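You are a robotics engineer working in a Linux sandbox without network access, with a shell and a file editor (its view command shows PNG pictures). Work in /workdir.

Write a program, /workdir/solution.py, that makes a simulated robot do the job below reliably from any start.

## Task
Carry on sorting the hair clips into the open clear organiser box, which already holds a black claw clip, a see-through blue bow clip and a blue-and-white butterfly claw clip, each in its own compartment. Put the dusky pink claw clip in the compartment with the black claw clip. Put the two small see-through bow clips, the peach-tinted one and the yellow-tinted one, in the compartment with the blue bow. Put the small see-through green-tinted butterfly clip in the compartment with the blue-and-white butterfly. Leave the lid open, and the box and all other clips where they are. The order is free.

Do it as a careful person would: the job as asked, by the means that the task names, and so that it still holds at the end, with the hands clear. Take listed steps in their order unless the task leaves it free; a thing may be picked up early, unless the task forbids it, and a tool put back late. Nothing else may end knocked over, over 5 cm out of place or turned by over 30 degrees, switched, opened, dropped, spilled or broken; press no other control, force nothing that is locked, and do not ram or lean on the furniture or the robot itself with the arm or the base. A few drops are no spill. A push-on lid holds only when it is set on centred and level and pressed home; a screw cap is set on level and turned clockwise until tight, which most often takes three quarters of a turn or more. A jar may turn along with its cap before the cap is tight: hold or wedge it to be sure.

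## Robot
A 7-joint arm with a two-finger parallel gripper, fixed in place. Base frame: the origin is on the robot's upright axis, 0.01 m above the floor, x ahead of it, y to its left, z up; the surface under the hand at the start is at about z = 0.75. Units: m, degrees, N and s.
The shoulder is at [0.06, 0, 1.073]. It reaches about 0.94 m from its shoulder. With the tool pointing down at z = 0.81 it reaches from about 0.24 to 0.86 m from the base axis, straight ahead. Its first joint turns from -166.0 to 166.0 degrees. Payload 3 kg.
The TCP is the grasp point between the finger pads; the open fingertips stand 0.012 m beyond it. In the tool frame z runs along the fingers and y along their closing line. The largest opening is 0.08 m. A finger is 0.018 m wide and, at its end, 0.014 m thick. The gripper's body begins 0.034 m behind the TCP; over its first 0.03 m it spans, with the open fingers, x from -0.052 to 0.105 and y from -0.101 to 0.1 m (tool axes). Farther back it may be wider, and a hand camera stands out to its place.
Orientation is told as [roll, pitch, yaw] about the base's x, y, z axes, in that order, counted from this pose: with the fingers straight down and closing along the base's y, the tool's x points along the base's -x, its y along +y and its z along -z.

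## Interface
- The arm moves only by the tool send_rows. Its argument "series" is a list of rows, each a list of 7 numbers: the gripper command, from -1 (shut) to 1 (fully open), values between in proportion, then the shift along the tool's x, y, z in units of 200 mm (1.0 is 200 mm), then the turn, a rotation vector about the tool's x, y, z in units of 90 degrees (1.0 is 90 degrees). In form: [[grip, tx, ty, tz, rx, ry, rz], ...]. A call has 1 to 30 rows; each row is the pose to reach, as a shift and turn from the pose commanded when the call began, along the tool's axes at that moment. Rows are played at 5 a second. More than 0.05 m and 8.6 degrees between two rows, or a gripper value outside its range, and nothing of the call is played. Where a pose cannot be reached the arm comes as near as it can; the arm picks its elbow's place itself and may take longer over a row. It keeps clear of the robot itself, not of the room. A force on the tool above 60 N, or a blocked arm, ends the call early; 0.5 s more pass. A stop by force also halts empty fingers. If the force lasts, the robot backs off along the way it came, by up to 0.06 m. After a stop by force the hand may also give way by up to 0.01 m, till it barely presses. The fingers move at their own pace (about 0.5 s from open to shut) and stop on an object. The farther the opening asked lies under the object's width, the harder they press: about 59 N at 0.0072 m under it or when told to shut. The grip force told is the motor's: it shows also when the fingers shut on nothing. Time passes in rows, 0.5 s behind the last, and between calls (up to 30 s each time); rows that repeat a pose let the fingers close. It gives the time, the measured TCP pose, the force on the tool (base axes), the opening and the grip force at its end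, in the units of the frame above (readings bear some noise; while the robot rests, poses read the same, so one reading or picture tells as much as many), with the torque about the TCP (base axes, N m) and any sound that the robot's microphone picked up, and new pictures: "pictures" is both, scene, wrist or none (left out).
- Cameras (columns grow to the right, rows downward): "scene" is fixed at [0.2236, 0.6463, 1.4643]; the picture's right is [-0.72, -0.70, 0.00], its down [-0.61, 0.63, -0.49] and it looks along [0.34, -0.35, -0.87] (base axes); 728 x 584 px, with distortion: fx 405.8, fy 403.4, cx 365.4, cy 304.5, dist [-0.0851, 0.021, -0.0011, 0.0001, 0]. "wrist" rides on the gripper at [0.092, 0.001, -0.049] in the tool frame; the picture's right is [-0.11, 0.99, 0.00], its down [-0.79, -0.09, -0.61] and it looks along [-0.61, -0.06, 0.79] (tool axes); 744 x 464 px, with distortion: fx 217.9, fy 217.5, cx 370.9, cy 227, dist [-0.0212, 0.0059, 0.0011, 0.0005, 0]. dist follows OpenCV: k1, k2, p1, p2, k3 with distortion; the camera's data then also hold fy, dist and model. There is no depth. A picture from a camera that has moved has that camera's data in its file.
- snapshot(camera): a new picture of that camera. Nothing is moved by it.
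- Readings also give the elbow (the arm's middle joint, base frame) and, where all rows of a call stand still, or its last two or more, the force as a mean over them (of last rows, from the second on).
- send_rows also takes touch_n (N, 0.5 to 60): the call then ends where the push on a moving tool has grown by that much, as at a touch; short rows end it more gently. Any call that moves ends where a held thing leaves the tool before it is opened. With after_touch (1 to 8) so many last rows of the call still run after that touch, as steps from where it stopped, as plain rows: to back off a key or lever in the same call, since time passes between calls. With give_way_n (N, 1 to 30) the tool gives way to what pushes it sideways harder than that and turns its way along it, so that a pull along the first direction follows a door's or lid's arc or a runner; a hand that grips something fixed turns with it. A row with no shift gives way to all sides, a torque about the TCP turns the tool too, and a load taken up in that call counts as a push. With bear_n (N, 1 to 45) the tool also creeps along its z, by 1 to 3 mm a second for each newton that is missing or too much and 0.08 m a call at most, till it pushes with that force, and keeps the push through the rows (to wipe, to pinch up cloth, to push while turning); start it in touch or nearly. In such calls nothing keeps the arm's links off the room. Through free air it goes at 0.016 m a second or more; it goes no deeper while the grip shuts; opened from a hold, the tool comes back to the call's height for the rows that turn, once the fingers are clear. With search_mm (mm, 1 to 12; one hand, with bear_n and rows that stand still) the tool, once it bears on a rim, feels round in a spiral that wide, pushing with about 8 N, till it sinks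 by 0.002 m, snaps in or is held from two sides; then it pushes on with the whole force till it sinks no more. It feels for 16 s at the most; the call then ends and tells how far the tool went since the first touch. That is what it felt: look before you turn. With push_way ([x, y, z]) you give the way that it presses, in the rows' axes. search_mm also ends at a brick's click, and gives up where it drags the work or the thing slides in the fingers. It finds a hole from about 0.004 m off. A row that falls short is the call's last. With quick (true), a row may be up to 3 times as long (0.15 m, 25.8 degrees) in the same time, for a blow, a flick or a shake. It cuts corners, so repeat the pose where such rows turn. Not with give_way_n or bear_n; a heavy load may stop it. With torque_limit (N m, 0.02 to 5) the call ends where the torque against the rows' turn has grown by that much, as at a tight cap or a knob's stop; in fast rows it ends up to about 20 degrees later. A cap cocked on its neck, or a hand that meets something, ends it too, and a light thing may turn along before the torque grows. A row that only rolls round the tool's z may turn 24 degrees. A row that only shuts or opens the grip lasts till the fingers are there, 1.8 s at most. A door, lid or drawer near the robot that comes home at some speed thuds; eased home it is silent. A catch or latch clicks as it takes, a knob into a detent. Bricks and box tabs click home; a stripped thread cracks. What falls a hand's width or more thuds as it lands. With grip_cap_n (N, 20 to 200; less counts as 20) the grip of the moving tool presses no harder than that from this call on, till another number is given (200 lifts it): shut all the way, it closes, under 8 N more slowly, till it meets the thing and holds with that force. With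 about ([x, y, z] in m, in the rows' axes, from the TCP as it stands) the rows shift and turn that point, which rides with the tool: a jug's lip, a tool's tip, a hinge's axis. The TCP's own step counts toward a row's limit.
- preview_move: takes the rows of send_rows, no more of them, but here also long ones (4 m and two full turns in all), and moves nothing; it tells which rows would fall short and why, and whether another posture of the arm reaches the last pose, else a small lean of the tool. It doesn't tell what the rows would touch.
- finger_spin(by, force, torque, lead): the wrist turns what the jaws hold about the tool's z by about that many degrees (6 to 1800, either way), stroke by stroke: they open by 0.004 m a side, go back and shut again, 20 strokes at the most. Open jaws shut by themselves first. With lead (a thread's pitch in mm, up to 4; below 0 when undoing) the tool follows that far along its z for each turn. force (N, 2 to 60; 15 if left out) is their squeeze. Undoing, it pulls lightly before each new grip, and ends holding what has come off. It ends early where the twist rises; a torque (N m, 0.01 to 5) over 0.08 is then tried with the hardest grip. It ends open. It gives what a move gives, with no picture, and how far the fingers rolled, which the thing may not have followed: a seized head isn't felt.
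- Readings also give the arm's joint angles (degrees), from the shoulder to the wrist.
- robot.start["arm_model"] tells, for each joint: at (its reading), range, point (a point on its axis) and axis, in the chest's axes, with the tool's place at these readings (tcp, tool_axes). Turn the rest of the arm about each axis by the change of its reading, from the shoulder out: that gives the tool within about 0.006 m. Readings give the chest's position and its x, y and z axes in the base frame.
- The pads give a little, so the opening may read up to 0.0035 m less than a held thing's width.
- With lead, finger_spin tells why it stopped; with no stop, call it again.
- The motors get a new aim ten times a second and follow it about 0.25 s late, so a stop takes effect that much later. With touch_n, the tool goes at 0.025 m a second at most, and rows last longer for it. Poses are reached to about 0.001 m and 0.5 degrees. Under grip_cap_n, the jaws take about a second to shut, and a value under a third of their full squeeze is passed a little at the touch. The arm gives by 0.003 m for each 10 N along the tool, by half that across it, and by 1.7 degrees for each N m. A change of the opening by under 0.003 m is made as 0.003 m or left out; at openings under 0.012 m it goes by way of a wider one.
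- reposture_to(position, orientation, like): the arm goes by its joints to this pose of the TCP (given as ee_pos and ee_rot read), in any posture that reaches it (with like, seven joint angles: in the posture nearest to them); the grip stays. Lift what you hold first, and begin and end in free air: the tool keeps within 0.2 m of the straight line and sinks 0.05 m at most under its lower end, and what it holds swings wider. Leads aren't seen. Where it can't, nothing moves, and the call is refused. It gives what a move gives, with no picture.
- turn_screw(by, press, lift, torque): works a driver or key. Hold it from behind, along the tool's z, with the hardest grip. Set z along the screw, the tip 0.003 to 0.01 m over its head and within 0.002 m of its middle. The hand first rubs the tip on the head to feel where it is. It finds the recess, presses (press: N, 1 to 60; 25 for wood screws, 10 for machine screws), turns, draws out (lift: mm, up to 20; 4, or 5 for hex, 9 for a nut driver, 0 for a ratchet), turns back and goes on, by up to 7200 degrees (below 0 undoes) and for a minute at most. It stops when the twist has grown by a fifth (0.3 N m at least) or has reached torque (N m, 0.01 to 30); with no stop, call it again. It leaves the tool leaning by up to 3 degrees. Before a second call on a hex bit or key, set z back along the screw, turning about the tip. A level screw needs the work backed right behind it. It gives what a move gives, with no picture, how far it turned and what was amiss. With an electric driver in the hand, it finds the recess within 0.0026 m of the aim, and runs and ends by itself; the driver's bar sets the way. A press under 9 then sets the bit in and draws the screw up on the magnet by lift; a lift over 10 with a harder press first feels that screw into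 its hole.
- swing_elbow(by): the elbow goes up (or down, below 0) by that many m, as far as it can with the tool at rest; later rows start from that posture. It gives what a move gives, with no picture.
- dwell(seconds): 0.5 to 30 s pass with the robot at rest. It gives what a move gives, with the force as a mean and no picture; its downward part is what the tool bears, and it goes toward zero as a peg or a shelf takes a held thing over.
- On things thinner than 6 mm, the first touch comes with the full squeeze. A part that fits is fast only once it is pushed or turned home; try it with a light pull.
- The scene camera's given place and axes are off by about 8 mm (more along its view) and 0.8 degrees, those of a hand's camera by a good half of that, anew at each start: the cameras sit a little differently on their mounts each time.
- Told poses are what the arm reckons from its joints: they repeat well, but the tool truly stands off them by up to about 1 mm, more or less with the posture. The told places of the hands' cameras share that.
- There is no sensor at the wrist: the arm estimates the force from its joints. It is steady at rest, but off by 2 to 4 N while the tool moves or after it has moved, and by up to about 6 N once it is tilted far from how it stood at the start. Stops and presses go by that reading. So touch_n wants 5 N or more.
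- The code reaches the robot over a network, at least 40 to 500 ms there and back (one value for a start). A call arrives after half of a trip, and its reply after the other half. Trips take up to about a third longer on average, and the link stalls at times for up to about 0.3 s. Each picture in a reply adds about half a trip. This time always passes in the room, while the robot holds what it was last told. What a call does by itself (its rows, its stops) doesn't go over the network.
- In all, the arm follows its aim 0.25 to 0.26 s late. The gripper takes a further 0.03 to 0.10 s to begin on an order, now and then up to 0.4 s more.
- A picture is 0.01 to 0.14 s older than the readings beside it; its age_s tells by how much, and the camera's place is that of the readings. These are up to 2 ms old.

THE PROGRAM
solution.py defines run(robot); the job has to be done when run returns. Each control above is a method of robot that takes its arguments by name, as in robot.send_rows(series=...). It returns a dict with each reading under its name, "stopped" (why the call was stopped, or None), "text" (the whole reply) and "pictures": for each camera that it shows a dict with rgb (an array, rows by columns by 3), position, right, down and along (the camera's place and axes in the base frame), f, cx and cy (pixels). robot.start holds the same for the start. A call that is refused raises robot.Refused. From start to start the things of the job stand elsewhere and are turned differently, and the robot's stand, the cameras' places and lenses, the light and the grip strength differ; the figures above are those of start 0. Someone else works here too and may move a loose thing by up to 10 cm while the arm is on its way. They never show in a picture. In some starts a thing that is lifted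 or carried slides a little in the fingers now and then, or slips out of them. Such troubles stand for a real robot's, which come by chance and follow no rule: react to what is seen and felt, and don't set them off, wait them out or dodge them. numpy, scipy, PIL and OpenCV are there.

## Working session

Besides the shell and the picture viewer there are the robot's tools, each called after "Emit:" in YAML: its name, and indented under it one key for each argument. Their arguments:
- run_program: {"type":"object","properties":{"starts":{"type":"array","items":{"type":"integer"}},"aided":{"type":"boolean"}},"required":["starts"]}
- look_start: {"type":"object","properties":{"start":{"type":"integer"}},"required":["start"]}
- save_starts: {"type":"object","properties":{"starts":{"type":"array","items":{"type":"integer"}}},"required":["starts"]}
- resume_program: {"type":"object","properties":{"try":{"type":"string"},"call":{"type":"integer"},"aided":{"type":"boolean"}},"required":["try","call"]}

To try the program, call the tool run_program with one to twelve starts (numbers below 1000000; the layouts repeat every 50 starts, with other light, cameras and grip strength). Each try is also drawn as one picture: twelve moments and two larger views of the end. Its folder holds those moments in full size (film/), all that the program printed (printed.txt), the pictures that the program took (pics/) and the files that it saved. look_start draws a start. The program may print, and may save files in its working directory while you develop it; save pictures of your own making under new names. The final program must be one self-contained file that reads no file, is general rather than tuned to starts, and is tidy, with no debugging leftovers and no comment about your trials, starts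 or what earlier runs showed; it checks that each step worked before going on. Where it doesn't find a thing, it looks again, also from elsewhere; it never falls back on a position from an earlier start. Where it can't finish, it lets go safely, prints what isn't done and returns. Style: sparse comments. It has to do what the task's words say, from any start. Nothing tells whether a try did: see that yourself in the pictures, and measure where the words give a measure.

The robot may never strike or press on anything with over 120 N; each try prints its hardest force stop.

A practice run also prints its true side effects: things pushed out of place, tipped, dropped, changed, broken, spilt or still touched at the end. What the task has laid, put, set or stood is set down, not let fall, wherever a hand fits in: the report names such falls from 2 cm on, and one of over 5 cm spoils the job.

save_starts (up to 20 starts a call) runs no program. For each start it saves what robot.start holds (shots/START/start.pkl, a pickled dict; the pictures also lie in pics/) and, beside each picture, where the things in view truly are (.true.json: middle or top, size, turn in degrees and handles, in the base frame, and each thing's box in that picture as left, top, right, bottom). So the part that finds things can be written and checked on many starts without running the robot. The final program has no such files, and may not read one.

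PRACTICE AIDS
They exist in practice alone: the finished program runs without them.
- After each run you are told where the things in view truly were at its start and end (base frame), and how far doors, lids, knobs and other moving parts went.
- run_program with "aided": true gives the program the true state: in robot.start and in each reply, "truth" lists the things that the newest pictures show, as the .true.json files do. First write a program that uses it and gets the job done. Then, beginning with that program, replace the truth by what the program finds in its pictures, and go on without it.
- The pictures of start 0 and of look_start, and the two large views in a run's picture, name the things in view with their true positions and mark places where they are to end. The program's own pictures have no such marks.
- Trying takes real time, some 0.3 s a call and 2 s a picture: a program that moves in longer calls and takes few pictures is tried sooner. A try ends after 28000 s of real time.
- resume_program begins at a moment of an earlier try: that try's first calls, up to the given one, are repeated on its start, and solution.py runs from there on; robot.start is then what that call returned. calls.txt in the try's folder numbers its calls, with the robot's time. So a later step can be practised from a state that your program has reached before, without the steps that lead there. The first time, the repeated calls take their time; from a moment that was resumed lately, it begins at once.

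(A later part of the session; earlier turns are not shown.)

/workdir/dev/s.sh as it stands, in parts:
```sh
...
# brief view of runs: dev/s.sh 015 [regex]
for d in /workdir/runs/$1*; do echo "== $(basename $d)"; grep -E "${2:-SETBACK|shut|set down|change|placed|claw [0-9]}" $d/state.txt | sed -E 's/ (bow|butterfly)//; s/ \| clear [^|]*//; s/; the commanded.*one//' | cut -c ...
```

Emit:
run_program:
  starts: [202,101,128,58]
  aided: true

```text
start 202: the program ran to its end; ended at 491 s after 295 calls; force stops 0; side effects: peach bow hair clip was let fall 4 cm into its place; yellow bow hair clip was let fall 4 cm into its place; picture: runs/032_start202/film.png
truly, at the start (base frame, m): pink claw hair clip middle [0.688, 0.415, 0.762], turned -27.0 degrees; organiser box first compartment top [0.795, 0.317, 0.759], turned -88.0 degrees; peach bow hair clip middle [0.613, 0.437, 0.763], turned -14.0 degrees; organiser box third compartment top [0.798, 0.242, 0.759], turned -88.0 degrees; green butterfly hair clip middle [0.613, 0.554, 0.763], turned -171.0 degrees; organiser box fifth compartment top [0.8, 0.167, 0.759], turned -88.0 degrees; yellow bow hair clip middle [0.541, 0.505, 0.763], turned 131.0 degrees
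truly, at the end (base frame, m): pink claw hair clip middle [0.78, 0.314, 0.765], turned 4.0 degrees; organiser box first compartment top [0.788, 0.316, 0.759], turned -87.0 degrees; peach bow hair clip middle [0.784, 0.24, 0.766], turned 57.0 degrees; organiser box third compartment top [0.791, 0.241, 0.759], turned -87.0 degrees; green butterfly hair clip middle [0.765, 0.158, 0.772], turned -142.0 degrees; organiser box fifth compartment top [0.795, 0.166, 0.759], turned -87.0 degrees; yellow bow hair clip middle [0.762, 0.241, 0.764], turned 68.0 degrees; pink claw hair clip jaw middle [0.779, 0.317, 0.779], turned to -0.0 degrees (shut 0.0, open 52.0); black claw hair clip jaw middle [0.815, 0.317, 0.773], turned to -0.0 degrees (shut 0.0, open 52.0); black claw hair clip middle [0.813, 0.317, 0.765], turned -90.0 degrees; blue bow hair clip middle [0.809, 0.243, 0.772], turned -94.0 degrees; yellow bow hair clip jaw middle [0.762, 0.241, 0.77], turned to -0.0 degrees (shut 0.0, open 24.0); clear organiser box middle [0.789, 0.222, 0.784], turned -87.0 degrees; yellow box handle middle [0.872, 0.226, 0.787], turned to 0.4 degrees (shut 0.0, open 90.0); organiser box lid middle [0.896, 0.227, 0.788], turned to 194.0 degrees (shut 0.0, open 194.0); blue butterfly claw hair clip jaw middle [0.81, 0.166, 0.783], turned to -0.0 degrees (shut 0.0, open 52.0)
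truly, parts that move: pink flat hair clip jaw turns from 0 (shut) to 26 (open) degrees: -0 at the start, -0 to -0 on the way, -0 at the end; frosted flat hair clip jaw turns from 0 (shut) to 26 (open) degrees: -0 at the start, -0 to -0 on the way, -0 at the end; blue flat hair clip jaw turns from 0 (shut) to 26 (open) degrees: -0 at the start, -0 to -0 on the way, -0 at the end; pink plush hair clip jaw turns from 0 (shut) to 24 (open) degrees: -0 at the start, -0 to -0 on the way, -0 at the end; blue butterfly claw hair clip jaw turns from 0 (shut) to 52 (open) degrees: -0 at the start, -0 to -0 on the way, -0 at the end; yellow box handle turns from 0 (shut) to 90 (open) degrees: 0.3 at the start, 0.3 to 0.4 on the way, 0.4 at the end; organiser box lid turns from 0 (shut) to 194 (open) degrees: 194 at the start, 194 to 194 on the way, 194 at the end; black claw hair clip jaw turns from 0 (shut) to 52 (open) degrees: -0 at the start, -0 to -0 on the way, -0 at the end
Trying again: the clip does not show in its compartment

start 101: the program ran to its end; ended at 767 s after 469 calls; force stops 0; side effects: peach bow hair clip was let fall 3 cm into its place; green butterfly hair clip was let fall 4 cm into its place; picture: runs/032_start101/film.png
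truly, at the start (base frame, m): pink claw hair clip middle [0.665, 0.307, 0.767], turned -18.0 degrees; organiser box first compartment top [0.78, 0.216, 0.764], turned -101.0 degrees; peach bow hair clip middle [0.475, 0.373, 0.768], turned -5.0 degrees; organiser box third compartment top [0.767, 0.142, 0.764], turned -101.0 degrees; green butterfly hair clip middle [0.624, 0.462, 0.768], turned -116.0 degrees; organiser box fifth compartment top [0.753, 0.068, 0.764], turned -101.0 degrees; yellow bow hair clip middle [0.505, 0.237, 0.768], turned -149.0 degrees; silver bow hair clip middle [0.471, 0.054, 0.768], turned -20.0 degrees; cream spotted bow hair clip middle [0.524, 0.079, 0.77], turned -5.0 degrees; pink bear hair clip middle [0.552, 0.11, 0.769], turned -92.0 degrees; white plush rabbit middle [0.565, -0.086, 0.778]; long pale pink hair clip middle [0.572, 0.089, 0.767], turned -2.0 degrees; lilac flower hair clip middle [0.601, 0.086, 0.774], turned 9.0 degrees; blue star hair clip middle [0.588, 0.114, 0.768], turned -103.0 degrees; pink flat hair clip jaw middle [0.626, 0.012, 0.773], turned to -0.0 degrees (shut 0.0, open 26.0); pink flat hair clip middle [0.619, 0.011, 0.768], turned -176.0 degrees
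truly, at the end (base frame, m): pink claw hair clip middle [0.771, 0.223, 0.77], turned -14.0 degrees; organiser box first compartment top [0.779, 0.223, 0.764], turned -103.0 degrees; peach bow hair clip middle [0.758, 0.148, 0.771], turned 55.0 degrees; organiser box third compartment top [0.762, 0.15, 0.764], turned -103.0 degrees; green butterfly hair clip middle [0.731, 0.081, 0.772], turned 30.0 degrees; organiser box fifth compartment top [0.745, 0.077, 0.764], turned -103.0 degrees; yellow bow hair clip middle [0.759, 0.15, 0.781], turned 169.0 degrees; pink claw hair clip jaw middle [0.771, 0.226, 0.784], turned to -0.0 degrees (shut 0.0, open 52.0); black claw hair clip jaw middle [0.807, 0.217, 0.779], turned to -0.0 degrees (shut 0.0, open 52.0); black claw hair clip middle [0.805, 0.217, 0.77], turned -104.0 degrees; blue bow hair clip middle [0.781, 0.147, 0.777], turned -110.0 degrees; yellow bow hair clip jaw middle [0.76, 0.151, 0.775], turned to -0.0 degrees (shut 0.0, open 24.0); clear organiser box middle [0.755, 0.133, 0.789], turned -103.0 degrees; yellow box handle middle [0.835, 0.114, 0.792], turned to 0.5 degrees (shut 0.0, open 90.0); organiser box lid middle [0.859, 0.108, 0.793], turned to 194.0 degrees (shut 0.0, open 194.0); blue butterfly claw hair clip jaw middle [0.76, 0.073, 0.788], turned to -0.0 degrees (shut 0.0, open 52.0)
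truly, parts that move: pink flat hair clip jaw turns from 0 (shut) to 26 (open) degrees: -0 at the start, -0 to -0 on the way, -0 at the end; black flat hair clip jaw turns from 0 (shut) to 26 (open) degrees: -0 at the start, -0 to -0 on the way, -0 at the end; frosted flat hair clip jaw turns from 0 (shut) to 26 (open) degrees: -0 at the start, -0 to -0 on the way, -0 at the end; blue butterfly claw hair clip jaw turns from 0 (shut) to 52 (open) degrees: -0 at the start, -0 to -0 on the way, -0 at the end; blue star hair clip jaw turns from 0 (shut) to 24 (open) degrees: -0 at the start, -0 to -0 on the way, -0 at the end; yellow box handle turns from 0 (shut) to 90 (open) degrees: 0.3 at the start, 0.3 to 0.5 on the way, 0.5 at the end; organiser box lid turns from 0 (shut) to 194 (open) degrees: 194 at the start, 194 to 194 on the way, 194 at the end; black claw hair clip jaw turns from 0 (shut) to 52 (open) degrees: -0 at the start, -0 to -0 on the way, -0 at the end
Trying again: the clip does not show in its compartment
Trying again: the fingers met something on the way down
Trying again: the clip has slipped out
Trying again: the clip has slipped out
Trying again: the clip has slipped out
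Trying again: the clip has slipped out
Trying again: the fingers shut on nothing
Trying again: the clip does not go in
Trying again: the clip has slipped out

start 128: the program ran to its end; ended at 229 s after 144 calls; force stops 0; side effects: green butterfly hair clip was let fall 2 cm into its place; picture: runs/032_start128/film.png
truly, at the start (base frame, m): pink claw hair clip middle [0.729, 0.166, 0.756], turned -28.0 degrees; organiser box first compartment top [0.824, 0.047, 0.753], turned -104.0 degrees; peach bow hair clip middle [0.59, 0.311, 0.756], turned -133.0 degrees; organiser box third compartment top [0.805, -0.026, 0.753], turned -104.0 degrees; green butterfly hair clip middle [0.493, 0.111, 0.756], turned -96.0 degrees; organiser box fifth compartment top [0.786, -0.099, 0.753], turned -104.0 degrees; yellow bow hair clip middle [0.817, 0.335, 0.756], turned -73.0 degrees
truly, at the end (base frame, m): pink claw hair clip middle [0.816, 0.047, 0.759], turned -14.0 degrees; organiser box first compartment top [0.823, 0.047, 0.753], turned -104.0 degrees; peach bow hair clip middle [0.8, -0.027, 0.759], turned -112.0 degrees; organiser box third compartment top [0.805, -0.026, 0.753], turned -104.0 degrees; green butterfly hair clip middle [0.77, -0.095, 0.759], turned -149.0 degrees; organiser box fifth compartment top [0.786, -0.099, 0.753], turned -104.0 degrees; yellow bow hair clip middle [0.791, -0.025, 0.766], turned -13.0 degrees; pink claw hair clip jaw middle [0.816, 0.05, 0.773], turned to -0.0 degrees (shut 0.0, open 52.0); black claw hair clip jaw middle [0.85, 0.04, 0.767], turned to -0.0 degrees (shut 0.0, open 52.0); black claw hair clip middle [0.848, 0.04, 0.758], turned -105.0 degrees; blue bow hair clip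 middle [0.823, -0.029, 0.766], turned -113.0 degrees; clear organiser box middle [0.797, -0.043, 0.777], turned -104.0 degrees; yellow bow hair clip jaw middle [0.793, -0.028, 0.761], turned to -0.0 degrees (shut 0.0, open 24.0); yellow box handle middle [0.877, -0.064, 0.781], turned to 0.4 degrees (shut 0.0, open 90.0); organiser box lid middle [0.901, -0.07, 0.781], turned to 194.0 degrees (shut 0.0, open 194.0); blue butterfly claw hair clip jaw middle [0.801, -0.103, 0.776], turned to -0.0 degrees (shut 0.0, open 52.0)
truly, parts that move: pink claw hair clip jaw turns from 0 (shut) to 52 (open) degrees: -0 at the start, -0 to -0 on the way, -0 at the end; black flat hair clip jaw turns from 0 (shut) to 26 (open) degrees: -0 at the start, -0 to -0 on the way, -0 at the end; black claw hair clip jaw turns from 0 (shut) to 52 (open) degrees: -0 at the start, -0 to -0 on the way, -0 at the end; blue star hair clip jaw turns from 0 (shut) to 24 (open) degrees: -0 at the start, -0 to -0 on the way, -0 at the end; pink bear hair clip jaw turns from 0 (shut) to 24 (open) degrees: -0 at the start, -0 to -0 on the way, -0 at the end; blue butterfly claw hair clip jaw turns from 0 (shut) to 52 (open) degrees: -0 at the start, -0 to -0 on the way, -0 at the end; yellow box handle turns from 0 (shut) to 90 (open) degrees: 0.3 at the start, 0.3 to 0.4 on the way, 0.4 at the end; organiser box lid turns from 0 (shut) to 194 (open) degrees: 194 at the start, 194 to 194 on the way, 194 at the end

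start 58: the program ran to its end; ended at 433 s after 222 calls; force stops 0; side effects: green butterfly hair clip was let fall 4 cm into its place; yellow bow hair clip was let fall 4 cm into its place; picture: runs/032_start58/film.png
truly, at the start (base frame, m): pink claw hair clip middle [0.683, 0.168, 0.76], turned -22.0 degrees; organiser box first compartment top [0.764, 0.059, 0.757], turned -88.0 degrees; peach bow hair clip middle [0.487, 0.12, 0.76], turned 167.0 degrees; organiser box third compartment top [0.766, -0.016, 0.757], turned -88.0 degrees; green butterfly hair clip middle [0.674, 0.295, 0.76], turned -20.0 degrees; organiser box fifth compartment top [0.768, -0.091, 0.757], turned -88.0 degrees; yellow bow hair clip middle [0.75, 0.187, 0.76], turned 58.0 degrees; clear shell hair clip middle [0.618, 0.237, 0.761], turned -47.0 degrees; pink claw hair clip jaw middle [0.683, 0.17, 0.774], turned to -0.0 degrees (shut 0.0, open 52.0); black flat hair clip jaw middle [0.613, 0.006, 0.759], turned to -0.0 degrees (shut 0.0, open 26.0); pink bear hair clip middle [0.557, -0.03, 0.762], turned -91.0 degrees; blue star hair clip middle [0.59, -0.024, 0.76], turned -101.0 degrees; black flat hair clip middle [0.618, -0.001, 0.755], turned -57.0 degrees; cream spotted bow hair clip middle [0.527, -0.056, 0.763], turned -9.0 degrees; cream spotted bow hair clip jaw middle [0.524, -0.053, 0.756], turned to -0.0 degrees (shut 0.0, open 24.0)
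truly, at the end (base frame, m): pink claw hair clip middle [0.75, 0.057, 0.763], turned 0.0 degrees; organiser box first compartment top [0.76, 0.059, 0.757], turned -89.0 degrees; peach bow hair clip middle [0.756, -0.014, 0.763], turned -147.0 degrees; organiser box third compartment top [0.761, -0.016, 0.757], turned -89.0 degrees; green butterfly hair clip middle [0.742, -0.094, 0.763], turned 28.0 degrees; organiser box fifth compartment top [0.762, -0.091, 0.757], turned -89.0 degrees; yellow bow hair clip middle [0.733, -0.019, 0.764], turned 76.0 degrees; pink claw hair clip jaw middle [0.75, 0.06, 0.777], turned to -0.0 degrees (shut 0.0, open 52.0); black claw hair clip jaw middle [0.788, 0.059, 0.771], turned to -0.0 degrees (shut 0.0, open 52.0); black claw hair clip middle [0.786, 0.059, 0.762], turned -89.0 degrees; blue bow hair clip middle [0.78, -0.015, 0.769], turned -97.0 degrees; clear organiser box middle [0.758, -0.035, 0.781], turned -89.0 degrees; yellow box handle middle [0.841, -0.034, 0.785], turned to 0.4 degrees (shut 0.0, open 90.0); organiser box lid middle [0.866, -0.034, 0.785], turned to 194.0 degrees (shut 0.0, open 194.0); frosted flat hair clip jaw middle [0.664, -0.007, 0.759], turned to -0.0 degrees (shut 0.0, open 26.0); blue butterfly claw hair clip jaw middle [0.777, -0.092, 0.78], turned to -0.0 degrees (shut 0.0, open 52.0)
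truly, parts that move: pink claw hair clip jaw turns from 0 (shut) to 52 (open) degrees: -0 at the start, -0 to -0 on the way, -0 at the end; black flat hair clip jaw turns from 0 (shut) to 26 (open) degrees: -0 at the start, -0 to -0 on the way, -0 at the end; cream spotted bow hair clip jaw turns from 0 (shut) to 24 (open) degrees: -0 at the start, -0 to -0 on the way, -0 at the end; black claw hair clip jaw turns from 0 (shut) to 52 (open) degrees: -0 at the start, -0 to -0 on the way, -0 at the end; frosted flat hair clip jaw turns from 0 (shut) to 26 (open) degrees: -0 at the start, -0 to -0 on the way, -0 at the end; blue butterfly claw hair clip jaw turns from 0 (shut) to 52 (open) degrees: -0 at the start, -0 to -0 on the way, -0 at the end; yellow box handle turns from 0 (shut) to 90 (open) degrees: 0.3 at the start, 0.3 to 0.4 on the way, 0.4 at the end; organiser box lid turns from 0 (shut) to 194 (open) degrees: 194 at the start, 194 to 194 on the way, 194 at the end
Trying again: the fingers shut on nothing
```

```bash
cd /workdir && for d in runs/032_*; do echo == $d; grep -E "SETBACK|shut pink|change|placed|lowered (\[|pink)" $d/state.txt | sed -E 's/ (bow|butterfly)//; s/stopped in row ([0-9]+): the force.*commanded po/F\1/; s/ p[0-9]+//; s/\.  ?/ /g; s/ None//' | grep -v -E "change 0\.[5-9]" | cut -c1-170; done
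```

```text
== runs/032_start101
  95 placed wide 0.0235 | clear 0 -3 28 y-0 t0 | blue  -19 18 11 y-2 t0 | peach -18 -0 39 y1 t3
 118 lowered [-0.0188 -0.0604 0.0342] | inhand [ 1 17 9.] y1 t5 | clear 0 -3 28 y-0 t0 | blue  -19 18 11 y-2 t0 | peach -18 -78 25 y1 t5
 130 placed 0.0235 | clear 0 -3 28 y-0 t0 | blue  -19 18 11 y-2 t0 | peach -17 -61 75 y1 t7
 146 lowered [-0.0185 -0.0610 0.0335] | inhand [-3 52 24.] y-24 t0 | clear -0 -7 28 y1 t0 | blue  -21 15 16 y-7 t27 | peach -15 -9 10 y156 t0
 157 placed 0 | clear -0 -7 28 y1 t0 | blue  -21 15 16 y-7 t27 | peach -15 -9 10 y156 t0
 162 placed peach | clear -0 -3 28 y0 t0 | blue  -20 19 16 y-8 t27 | peach -15 -5 10 y155 t0
 207 placed wide 0.0202 | clear -2 -2 28 y0 t0 | blue  -22 20 16 y-8 t27 | green 55 0 48 y-1 t1
 225 lowered [0.0558 -0.0611 0.0339] | inhand [-1 19 8.] y-1 t2 | clear -2 -2 28 y1 t0 | green 55 -80 26 y-1 t2
 235 placed 0.0202 | clear -2 -2 28 y1 t0 | green 55 -61 77 y-1 t2
 250 lowered [0.0560 -0.0609 0.0341] | inhand [ 1 42 23.] y42 t48 | clear -2 -7 28 y-2 t0 | green 55 -19 11 y132 t48
 262 placed 0 | clear -2 -7 28 y-2 t0 | green 55 -19 11 y132 t48
 267 placed green | clear -2 -6 28 y-1 t0 | blue  -21 16 16 y-8 t27 | green 55 -17 11 y133 t48
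 311 placed wide 0.0235 | clear -0 -3 28 y-0 t0 | blue  -20 18 16 y-7 t27 | yello -19 0 40 y-0 t3
 328 lowered [-0.0183 -0.0614 0.0335] | inhand [93 27 28.] y-36 t168 | clear -0 -3 28 y-0 t0 | blue  -20 18 16 y-7 t27 | yello 75 -89 5 y-36 t168
 340 placed 0 | clear -0 -3 28 y-0 t0 | blue  -20 18 16 y-7 t27 | yello 75 -89 5 y-36 t168
 342 placed yellow | clear -1 -3 28 y-0 t0 | blue  -20 18 16 y-7 t27 | yello 75 -89 5 y-36 t168
 342 change 0.286
 344 SETBACK the clip does not show in its compartment [-0.0186 -0.0103 0.0853]
 388 SETBACK the fingers met something on the way down [0.0735 -0.0896 0.0239]
 424 SETBACK the clip has slipped out [0.0916 -0.1103 0.0493]
 520 placed yellow | clear -0 -3 28 y-0 t0 | blue  -20 19 16 y-7 t27 | yello -18 -2 20 y-88 t27
 541 shut pink claw 0.0358 0.03652 | inhand [ 1 -0 27.] y0 t104
 544 SETBACK the clip has slipped out [-0.1010 -0.1115 0.0709]
 572 shut pink claw 0.0328 0.03792 | inhand [-0 -3 16.] y44 t105
 573 SETBACK the clip has slipped out [-0.1169 -0.0694 0.0510]
 595 shut pink claw 0.0328 0.03946 | inhand [ 6 -3 16.] y-43 t105
 597 SETBACK the clip has slipped out [-0.1204 -0.0761 0.0519]
 626 shut pink claw 0 0.03516 | inhand [-28 -5 15.] y-43 t105
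 626 SETBACK the fingers shut on nothing [-0.1269 -0.0816 0.0333]
 644 shut pink claw 0.0353 0.03653 | inhand [ 1 -0 15.] y15 t105
 658 lowered pink claw [-0.0003 -0.0070 0.0603] 0.0353 F4s | inhand [ 1 0 14.] y15 t106 | clear -1 -3 28 y0 t0 | blue  -21 20 16 y-7 t27 | pink  -93 -7 58 y105 t106
 665 lowered pink claw [0.0029 -0.0066 0.0601] 0.0353 F4s | inhand [ 1 -0 14.] y15 t103 | clear 1 -2 28 y0 t0 | blue  -19 20 16 y-7 t27 | pink  -89 -6 58 y105 t103
 671 lowered pink claw [-0.0031 -0.0067 0.0616] 0.0353 F3s | inhand [ 1 -0 15.] y16 t104 | clear -3 -2 28 y-1 t0 | blue  -23 20 16 y-8 t27 | pink  -96 -7 59 y106 t104
 677 lowered pink claw [0.0059 -0.0074 0.0733] 0.0353 F4s | inhand [ 2 -1 14.] y15 t104 | clear -3 -2 28 y-1 t0 | blue  -23 20 16 y-8 t27 | pink  -86 -7 71 y105 t104
 684 lowered pink claw [-0.0067 -0.0069 0.0620] 0.0353 F3s | inhand [ 1 -1 15.] y15 t104 | clear -7 -2 28 y-1 t0 | blue  -26 21 16 y-8 t27 | pink  -100 -6 59 y105 t104
 685 SETBACK the clip does not go in [-0.0999 -0.0081 0.0954]
 710 shut pink claw 0.0358 0.03534 | inhand [ 1 -1 27.] y0 t104
 715 SETBACK the clip has slipped out [-0.0967 -0.1098 0.0703]
 735 shut pink claw 0.0358 0.03514 | inhand [ 1 -0 27.] y1 t104
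 749 lowered pink claw [-0.0005 -0.0075 0.0338] 0.0358 | inhand [ 1 -1 27.] y1 t104 | clear -0 -3 28 y0 t0 | blue  -21 19 16 y-7 t27 | pink  -93 -7 19 y91 t104
 764 placed pink claw | clear -1 -3 28 y0 t0 | blue  -20 19 16 y-7 t27 | pink  -92 -8 9 y89 t104
== runs/032_start128
  86 placed peach | clear -1 -4 27 y0 t0 | blue  -19 17 11 y-3 t0 | peach -17 -7 9 y-4 t35
 130 placed green | clear -1 -4 27 y1 t0 | blue  -20 17 11 y-2 t1 | green 56 -16 9 y-44 t41
 180 placed yellow | clear -1 -4 27 y1 t0 | blue  -21 18 16 y-8 t27 | yello -17 -14 16 y92 t42
 200 shut pink claw 0.0359 0.0365 | inhand [ 1 -1 28.] y0 t104
 212 lowered pink claw [-0.0005 -0.0074 0.0342] 0.0359 | inhand [ 2 -0 28.] y0 t104 | clear -1 -3 27 y0 t0 | blue  -21 18 16 y-9 t27 | pink  -93 -7 19 y90 t104
 226 placed pink claw | clear -1 -4 27 y0 t0 | blue  -21 18 16 y-9 t27 | pink  -93 -8 9 y90 t104
== runs/032_start202
  97 placed wide 0.0236 | clear -1 -2 28 y0 t0 | blue  -20 18 11 y-3 t0 | peach -19 0 40 y0 t2
 118 lowered [-0.0184 -0.0609 0.0346] | inhand [ 1 17 8.] y-0 t4 | clear -1 -2 28 y0 t0 | blue  -20 18 11 y-3 t0 | peach -17 -78 27 y0 t4
 131 placed 0.0236 | clear -1 -2 28 y0 t0 | blue  -20 18 11 y-3 t0 | peach -18 -61 76 y0 t5
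 146 lowered [-0.0183 -0.0612 0.0346] | inhand [ 1 35 25.] y6 t0 | clear -1 -5 28 y1 t0 | blue  -21 17 16 y-5 t28 | peach -20 -26 10 y-174 t0
 155 placed 0.0008 | clear -1 -5 28 y1 t0 | blue  -21 17 16 y-5 t28 | peach -20 -26 10 y-174 t0
 160 placed peach | clear -1 -2 28 y1 t0 | blue  -21 19 16 y-5 t28 | peach -20 -24 10 y-174 t0
 212 placed wide 0.0228 | clear 0 -3 28 y1 t0 | blue  -20 19 16 y-5 t28 | yello -18 0 40 y179 t2
 233 lowered [-0.0184 -0.0617 0.0334] | inhand [ -1 -31 25.] y-23 t171 | clear -1 -4 28 y1 t0 | blue  -21 17 16 y-5 t28 | yello -20 -31 8 y157 t171
 243 placed 0 | clear -1 -4 28 y1 t0 | blue  -21 17 16 y-5 t28 | yello -20 -31 8 y157 t171
 245 placed yellow | clear -0 -2 28 y0 t0 | blue  -20 19 16 y-6 t28 | yello -20 -29 8 y156 t171
 304 placed wide 0.0205 | clear -0 -2 28 y0 t0 | blue  -20 19 16 y-6 t28 | green 57 -1 49 y179 t0
 321 lowered [0.0564 -0.0606 0.0338] | inhand [32 34 16.] y6 t80 | clear -1 -2 28 y0 t0 | green 88 -95 18 y6 t80
 330 placed 0 | clear -1 -2 28 y0 t0 | green 109 -99 6 y-6 t41
 332 placed green | clear -1 -3 28 y0 t0 | blue  -21 18 16 y-6 t28 | green 109 -99 6 y-6 t41
 332 change 0.2078
 334 SETBACK the clip does not show in its compartment [0.0556 -0.0132 0.0847]
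 436 placed green | clear -2 -3 28 y1 t0 | blue  -22 18 16 y-6 t28 | green 61 -29 16 y-54 t40
 460 shut pink claw 0.0357 0.03703 | inhand [ 1 -0 27.] y2 t104
 476 lowered pink claw [0.0002 -0.0073 0.0341] 0.0357 | inhand [ 0 -1 27.] y1 t104 | clear -0 -2 28 y1 t0 | blue  -20 19 16 y-6 t28 | pink  -94 -6 19 y92 t104
 488 placed pink claw | clear -1 -2 28 y0 t0 | blue  -21 19 16 y-7 t28 | pink  -93 -7 9 y91 t104
== runs/032_start58
  71 SETBACK the fingers shut on nothing [-0.1633 -0.2747 0.0146]
 149 placed peach | clear -0 -3 27 y1 t0 | blue  -20 18 15 y-8 t27 | peach -21 -10 9 y-61 t0
 213 placed wide 0.0204 | clear 0 -3 27 y0 t0 | blue  -20 18 15 y-9 t27 | green 56 -1 48 y-1 t0
 233 lowered [0.0561 -0.0606 0.0338] | inhand [-1 19 9.] y-0 t1 | clear 0 -3 27 y0 t0 | green 55 -80 25 y-1 t1
 245 placed 0.0204 | clear 0 -3 27 y0 t0 | blue  -20 18 15 y-9 t27 | green 57 -62 76 y-1 t1
 262 lowered [0.0566 -0.0608 0.0345] | inhand [-2 36 25.] y25 t0 | clear 0 -6 27 y-1 t0 | green 59 -25 9 y115 t0
 275 placed 0 | clear 0 -6 27 y-1 t0 | blue  -19 16 15 y-10 t27 | green 59 -25 9 y115 t0
 280 placed green | clear -0 -6 27 y-0 t0 | blue  -20 17 15 y-9 t27 | green 59 -24 9 y116 t0
 334 placed wide 0.0221 | clear 1 -4 27 y0 t0 | blue  -20 18 15 y-9 t27 | yello -17 -0 39 y178 t7
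 355 lowered [-0.0186 -0.0605 0.0339] | inhand [  3 -29 24.] y-14 t10 | clear 0 -6 27 y0 t0 | blue  -20 16 15 y-8 t27 | yello -16 -31 10 y165 t10
 368 placed 0 | clear 0 -6 27 y0 t0 | blue  -20 16 15 y-8 t27 | yello -16 -31 10 y165 t10
 371 placed yellow | clear 1 -4 27 y0 t0 | blue  -20 18 15 y-8 t27 | yello -16 -29 10 y165 t10
 396 shut pink claw 0.0358 0.03602 | inhand [ 1 -0 27.] y-2 t104
 413 lowered pink claw [-0.0001 -0.0072 0.0340] 0.0358 | inhand [ 1 1 27.] y-2 t104 | clear -0 -4 27 y0 t0 | blue  -20 18 15 y-8 t27 | pink  -92 -8 19 y88 t104
 429 placed pink claw | clear 0 -4 27 y0 t0 | blue  -20 18 15 y-8 t27 | pink  -92 -11 9 y89 t104
```

```bash
cd /workdir && cat build.sh && wc -l src/*.py && ls runs | tail -5
```

```text
#!/bin/bash
# ./build.sh dev [extra.py] | final
cd /workdir
if [ "$1" = final ]; then cat src/*.py | grep -v '^ *trace(' > solution.py; else cat src/*.py dev/tail.py $2 > solution.py; fi
python3 -c "import solution" && wc -l solution.py; date
   71 src/a_head.py
  116 src/b_view.py
  139 src/c_arm.py
  153 src/d_box.py
  233 src/e_clips.py
  107 src/f_plan.py
  382 src/g_job.py
 1201 total
031_start207
032_start101
032_start128
032_start202
032_start58
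```

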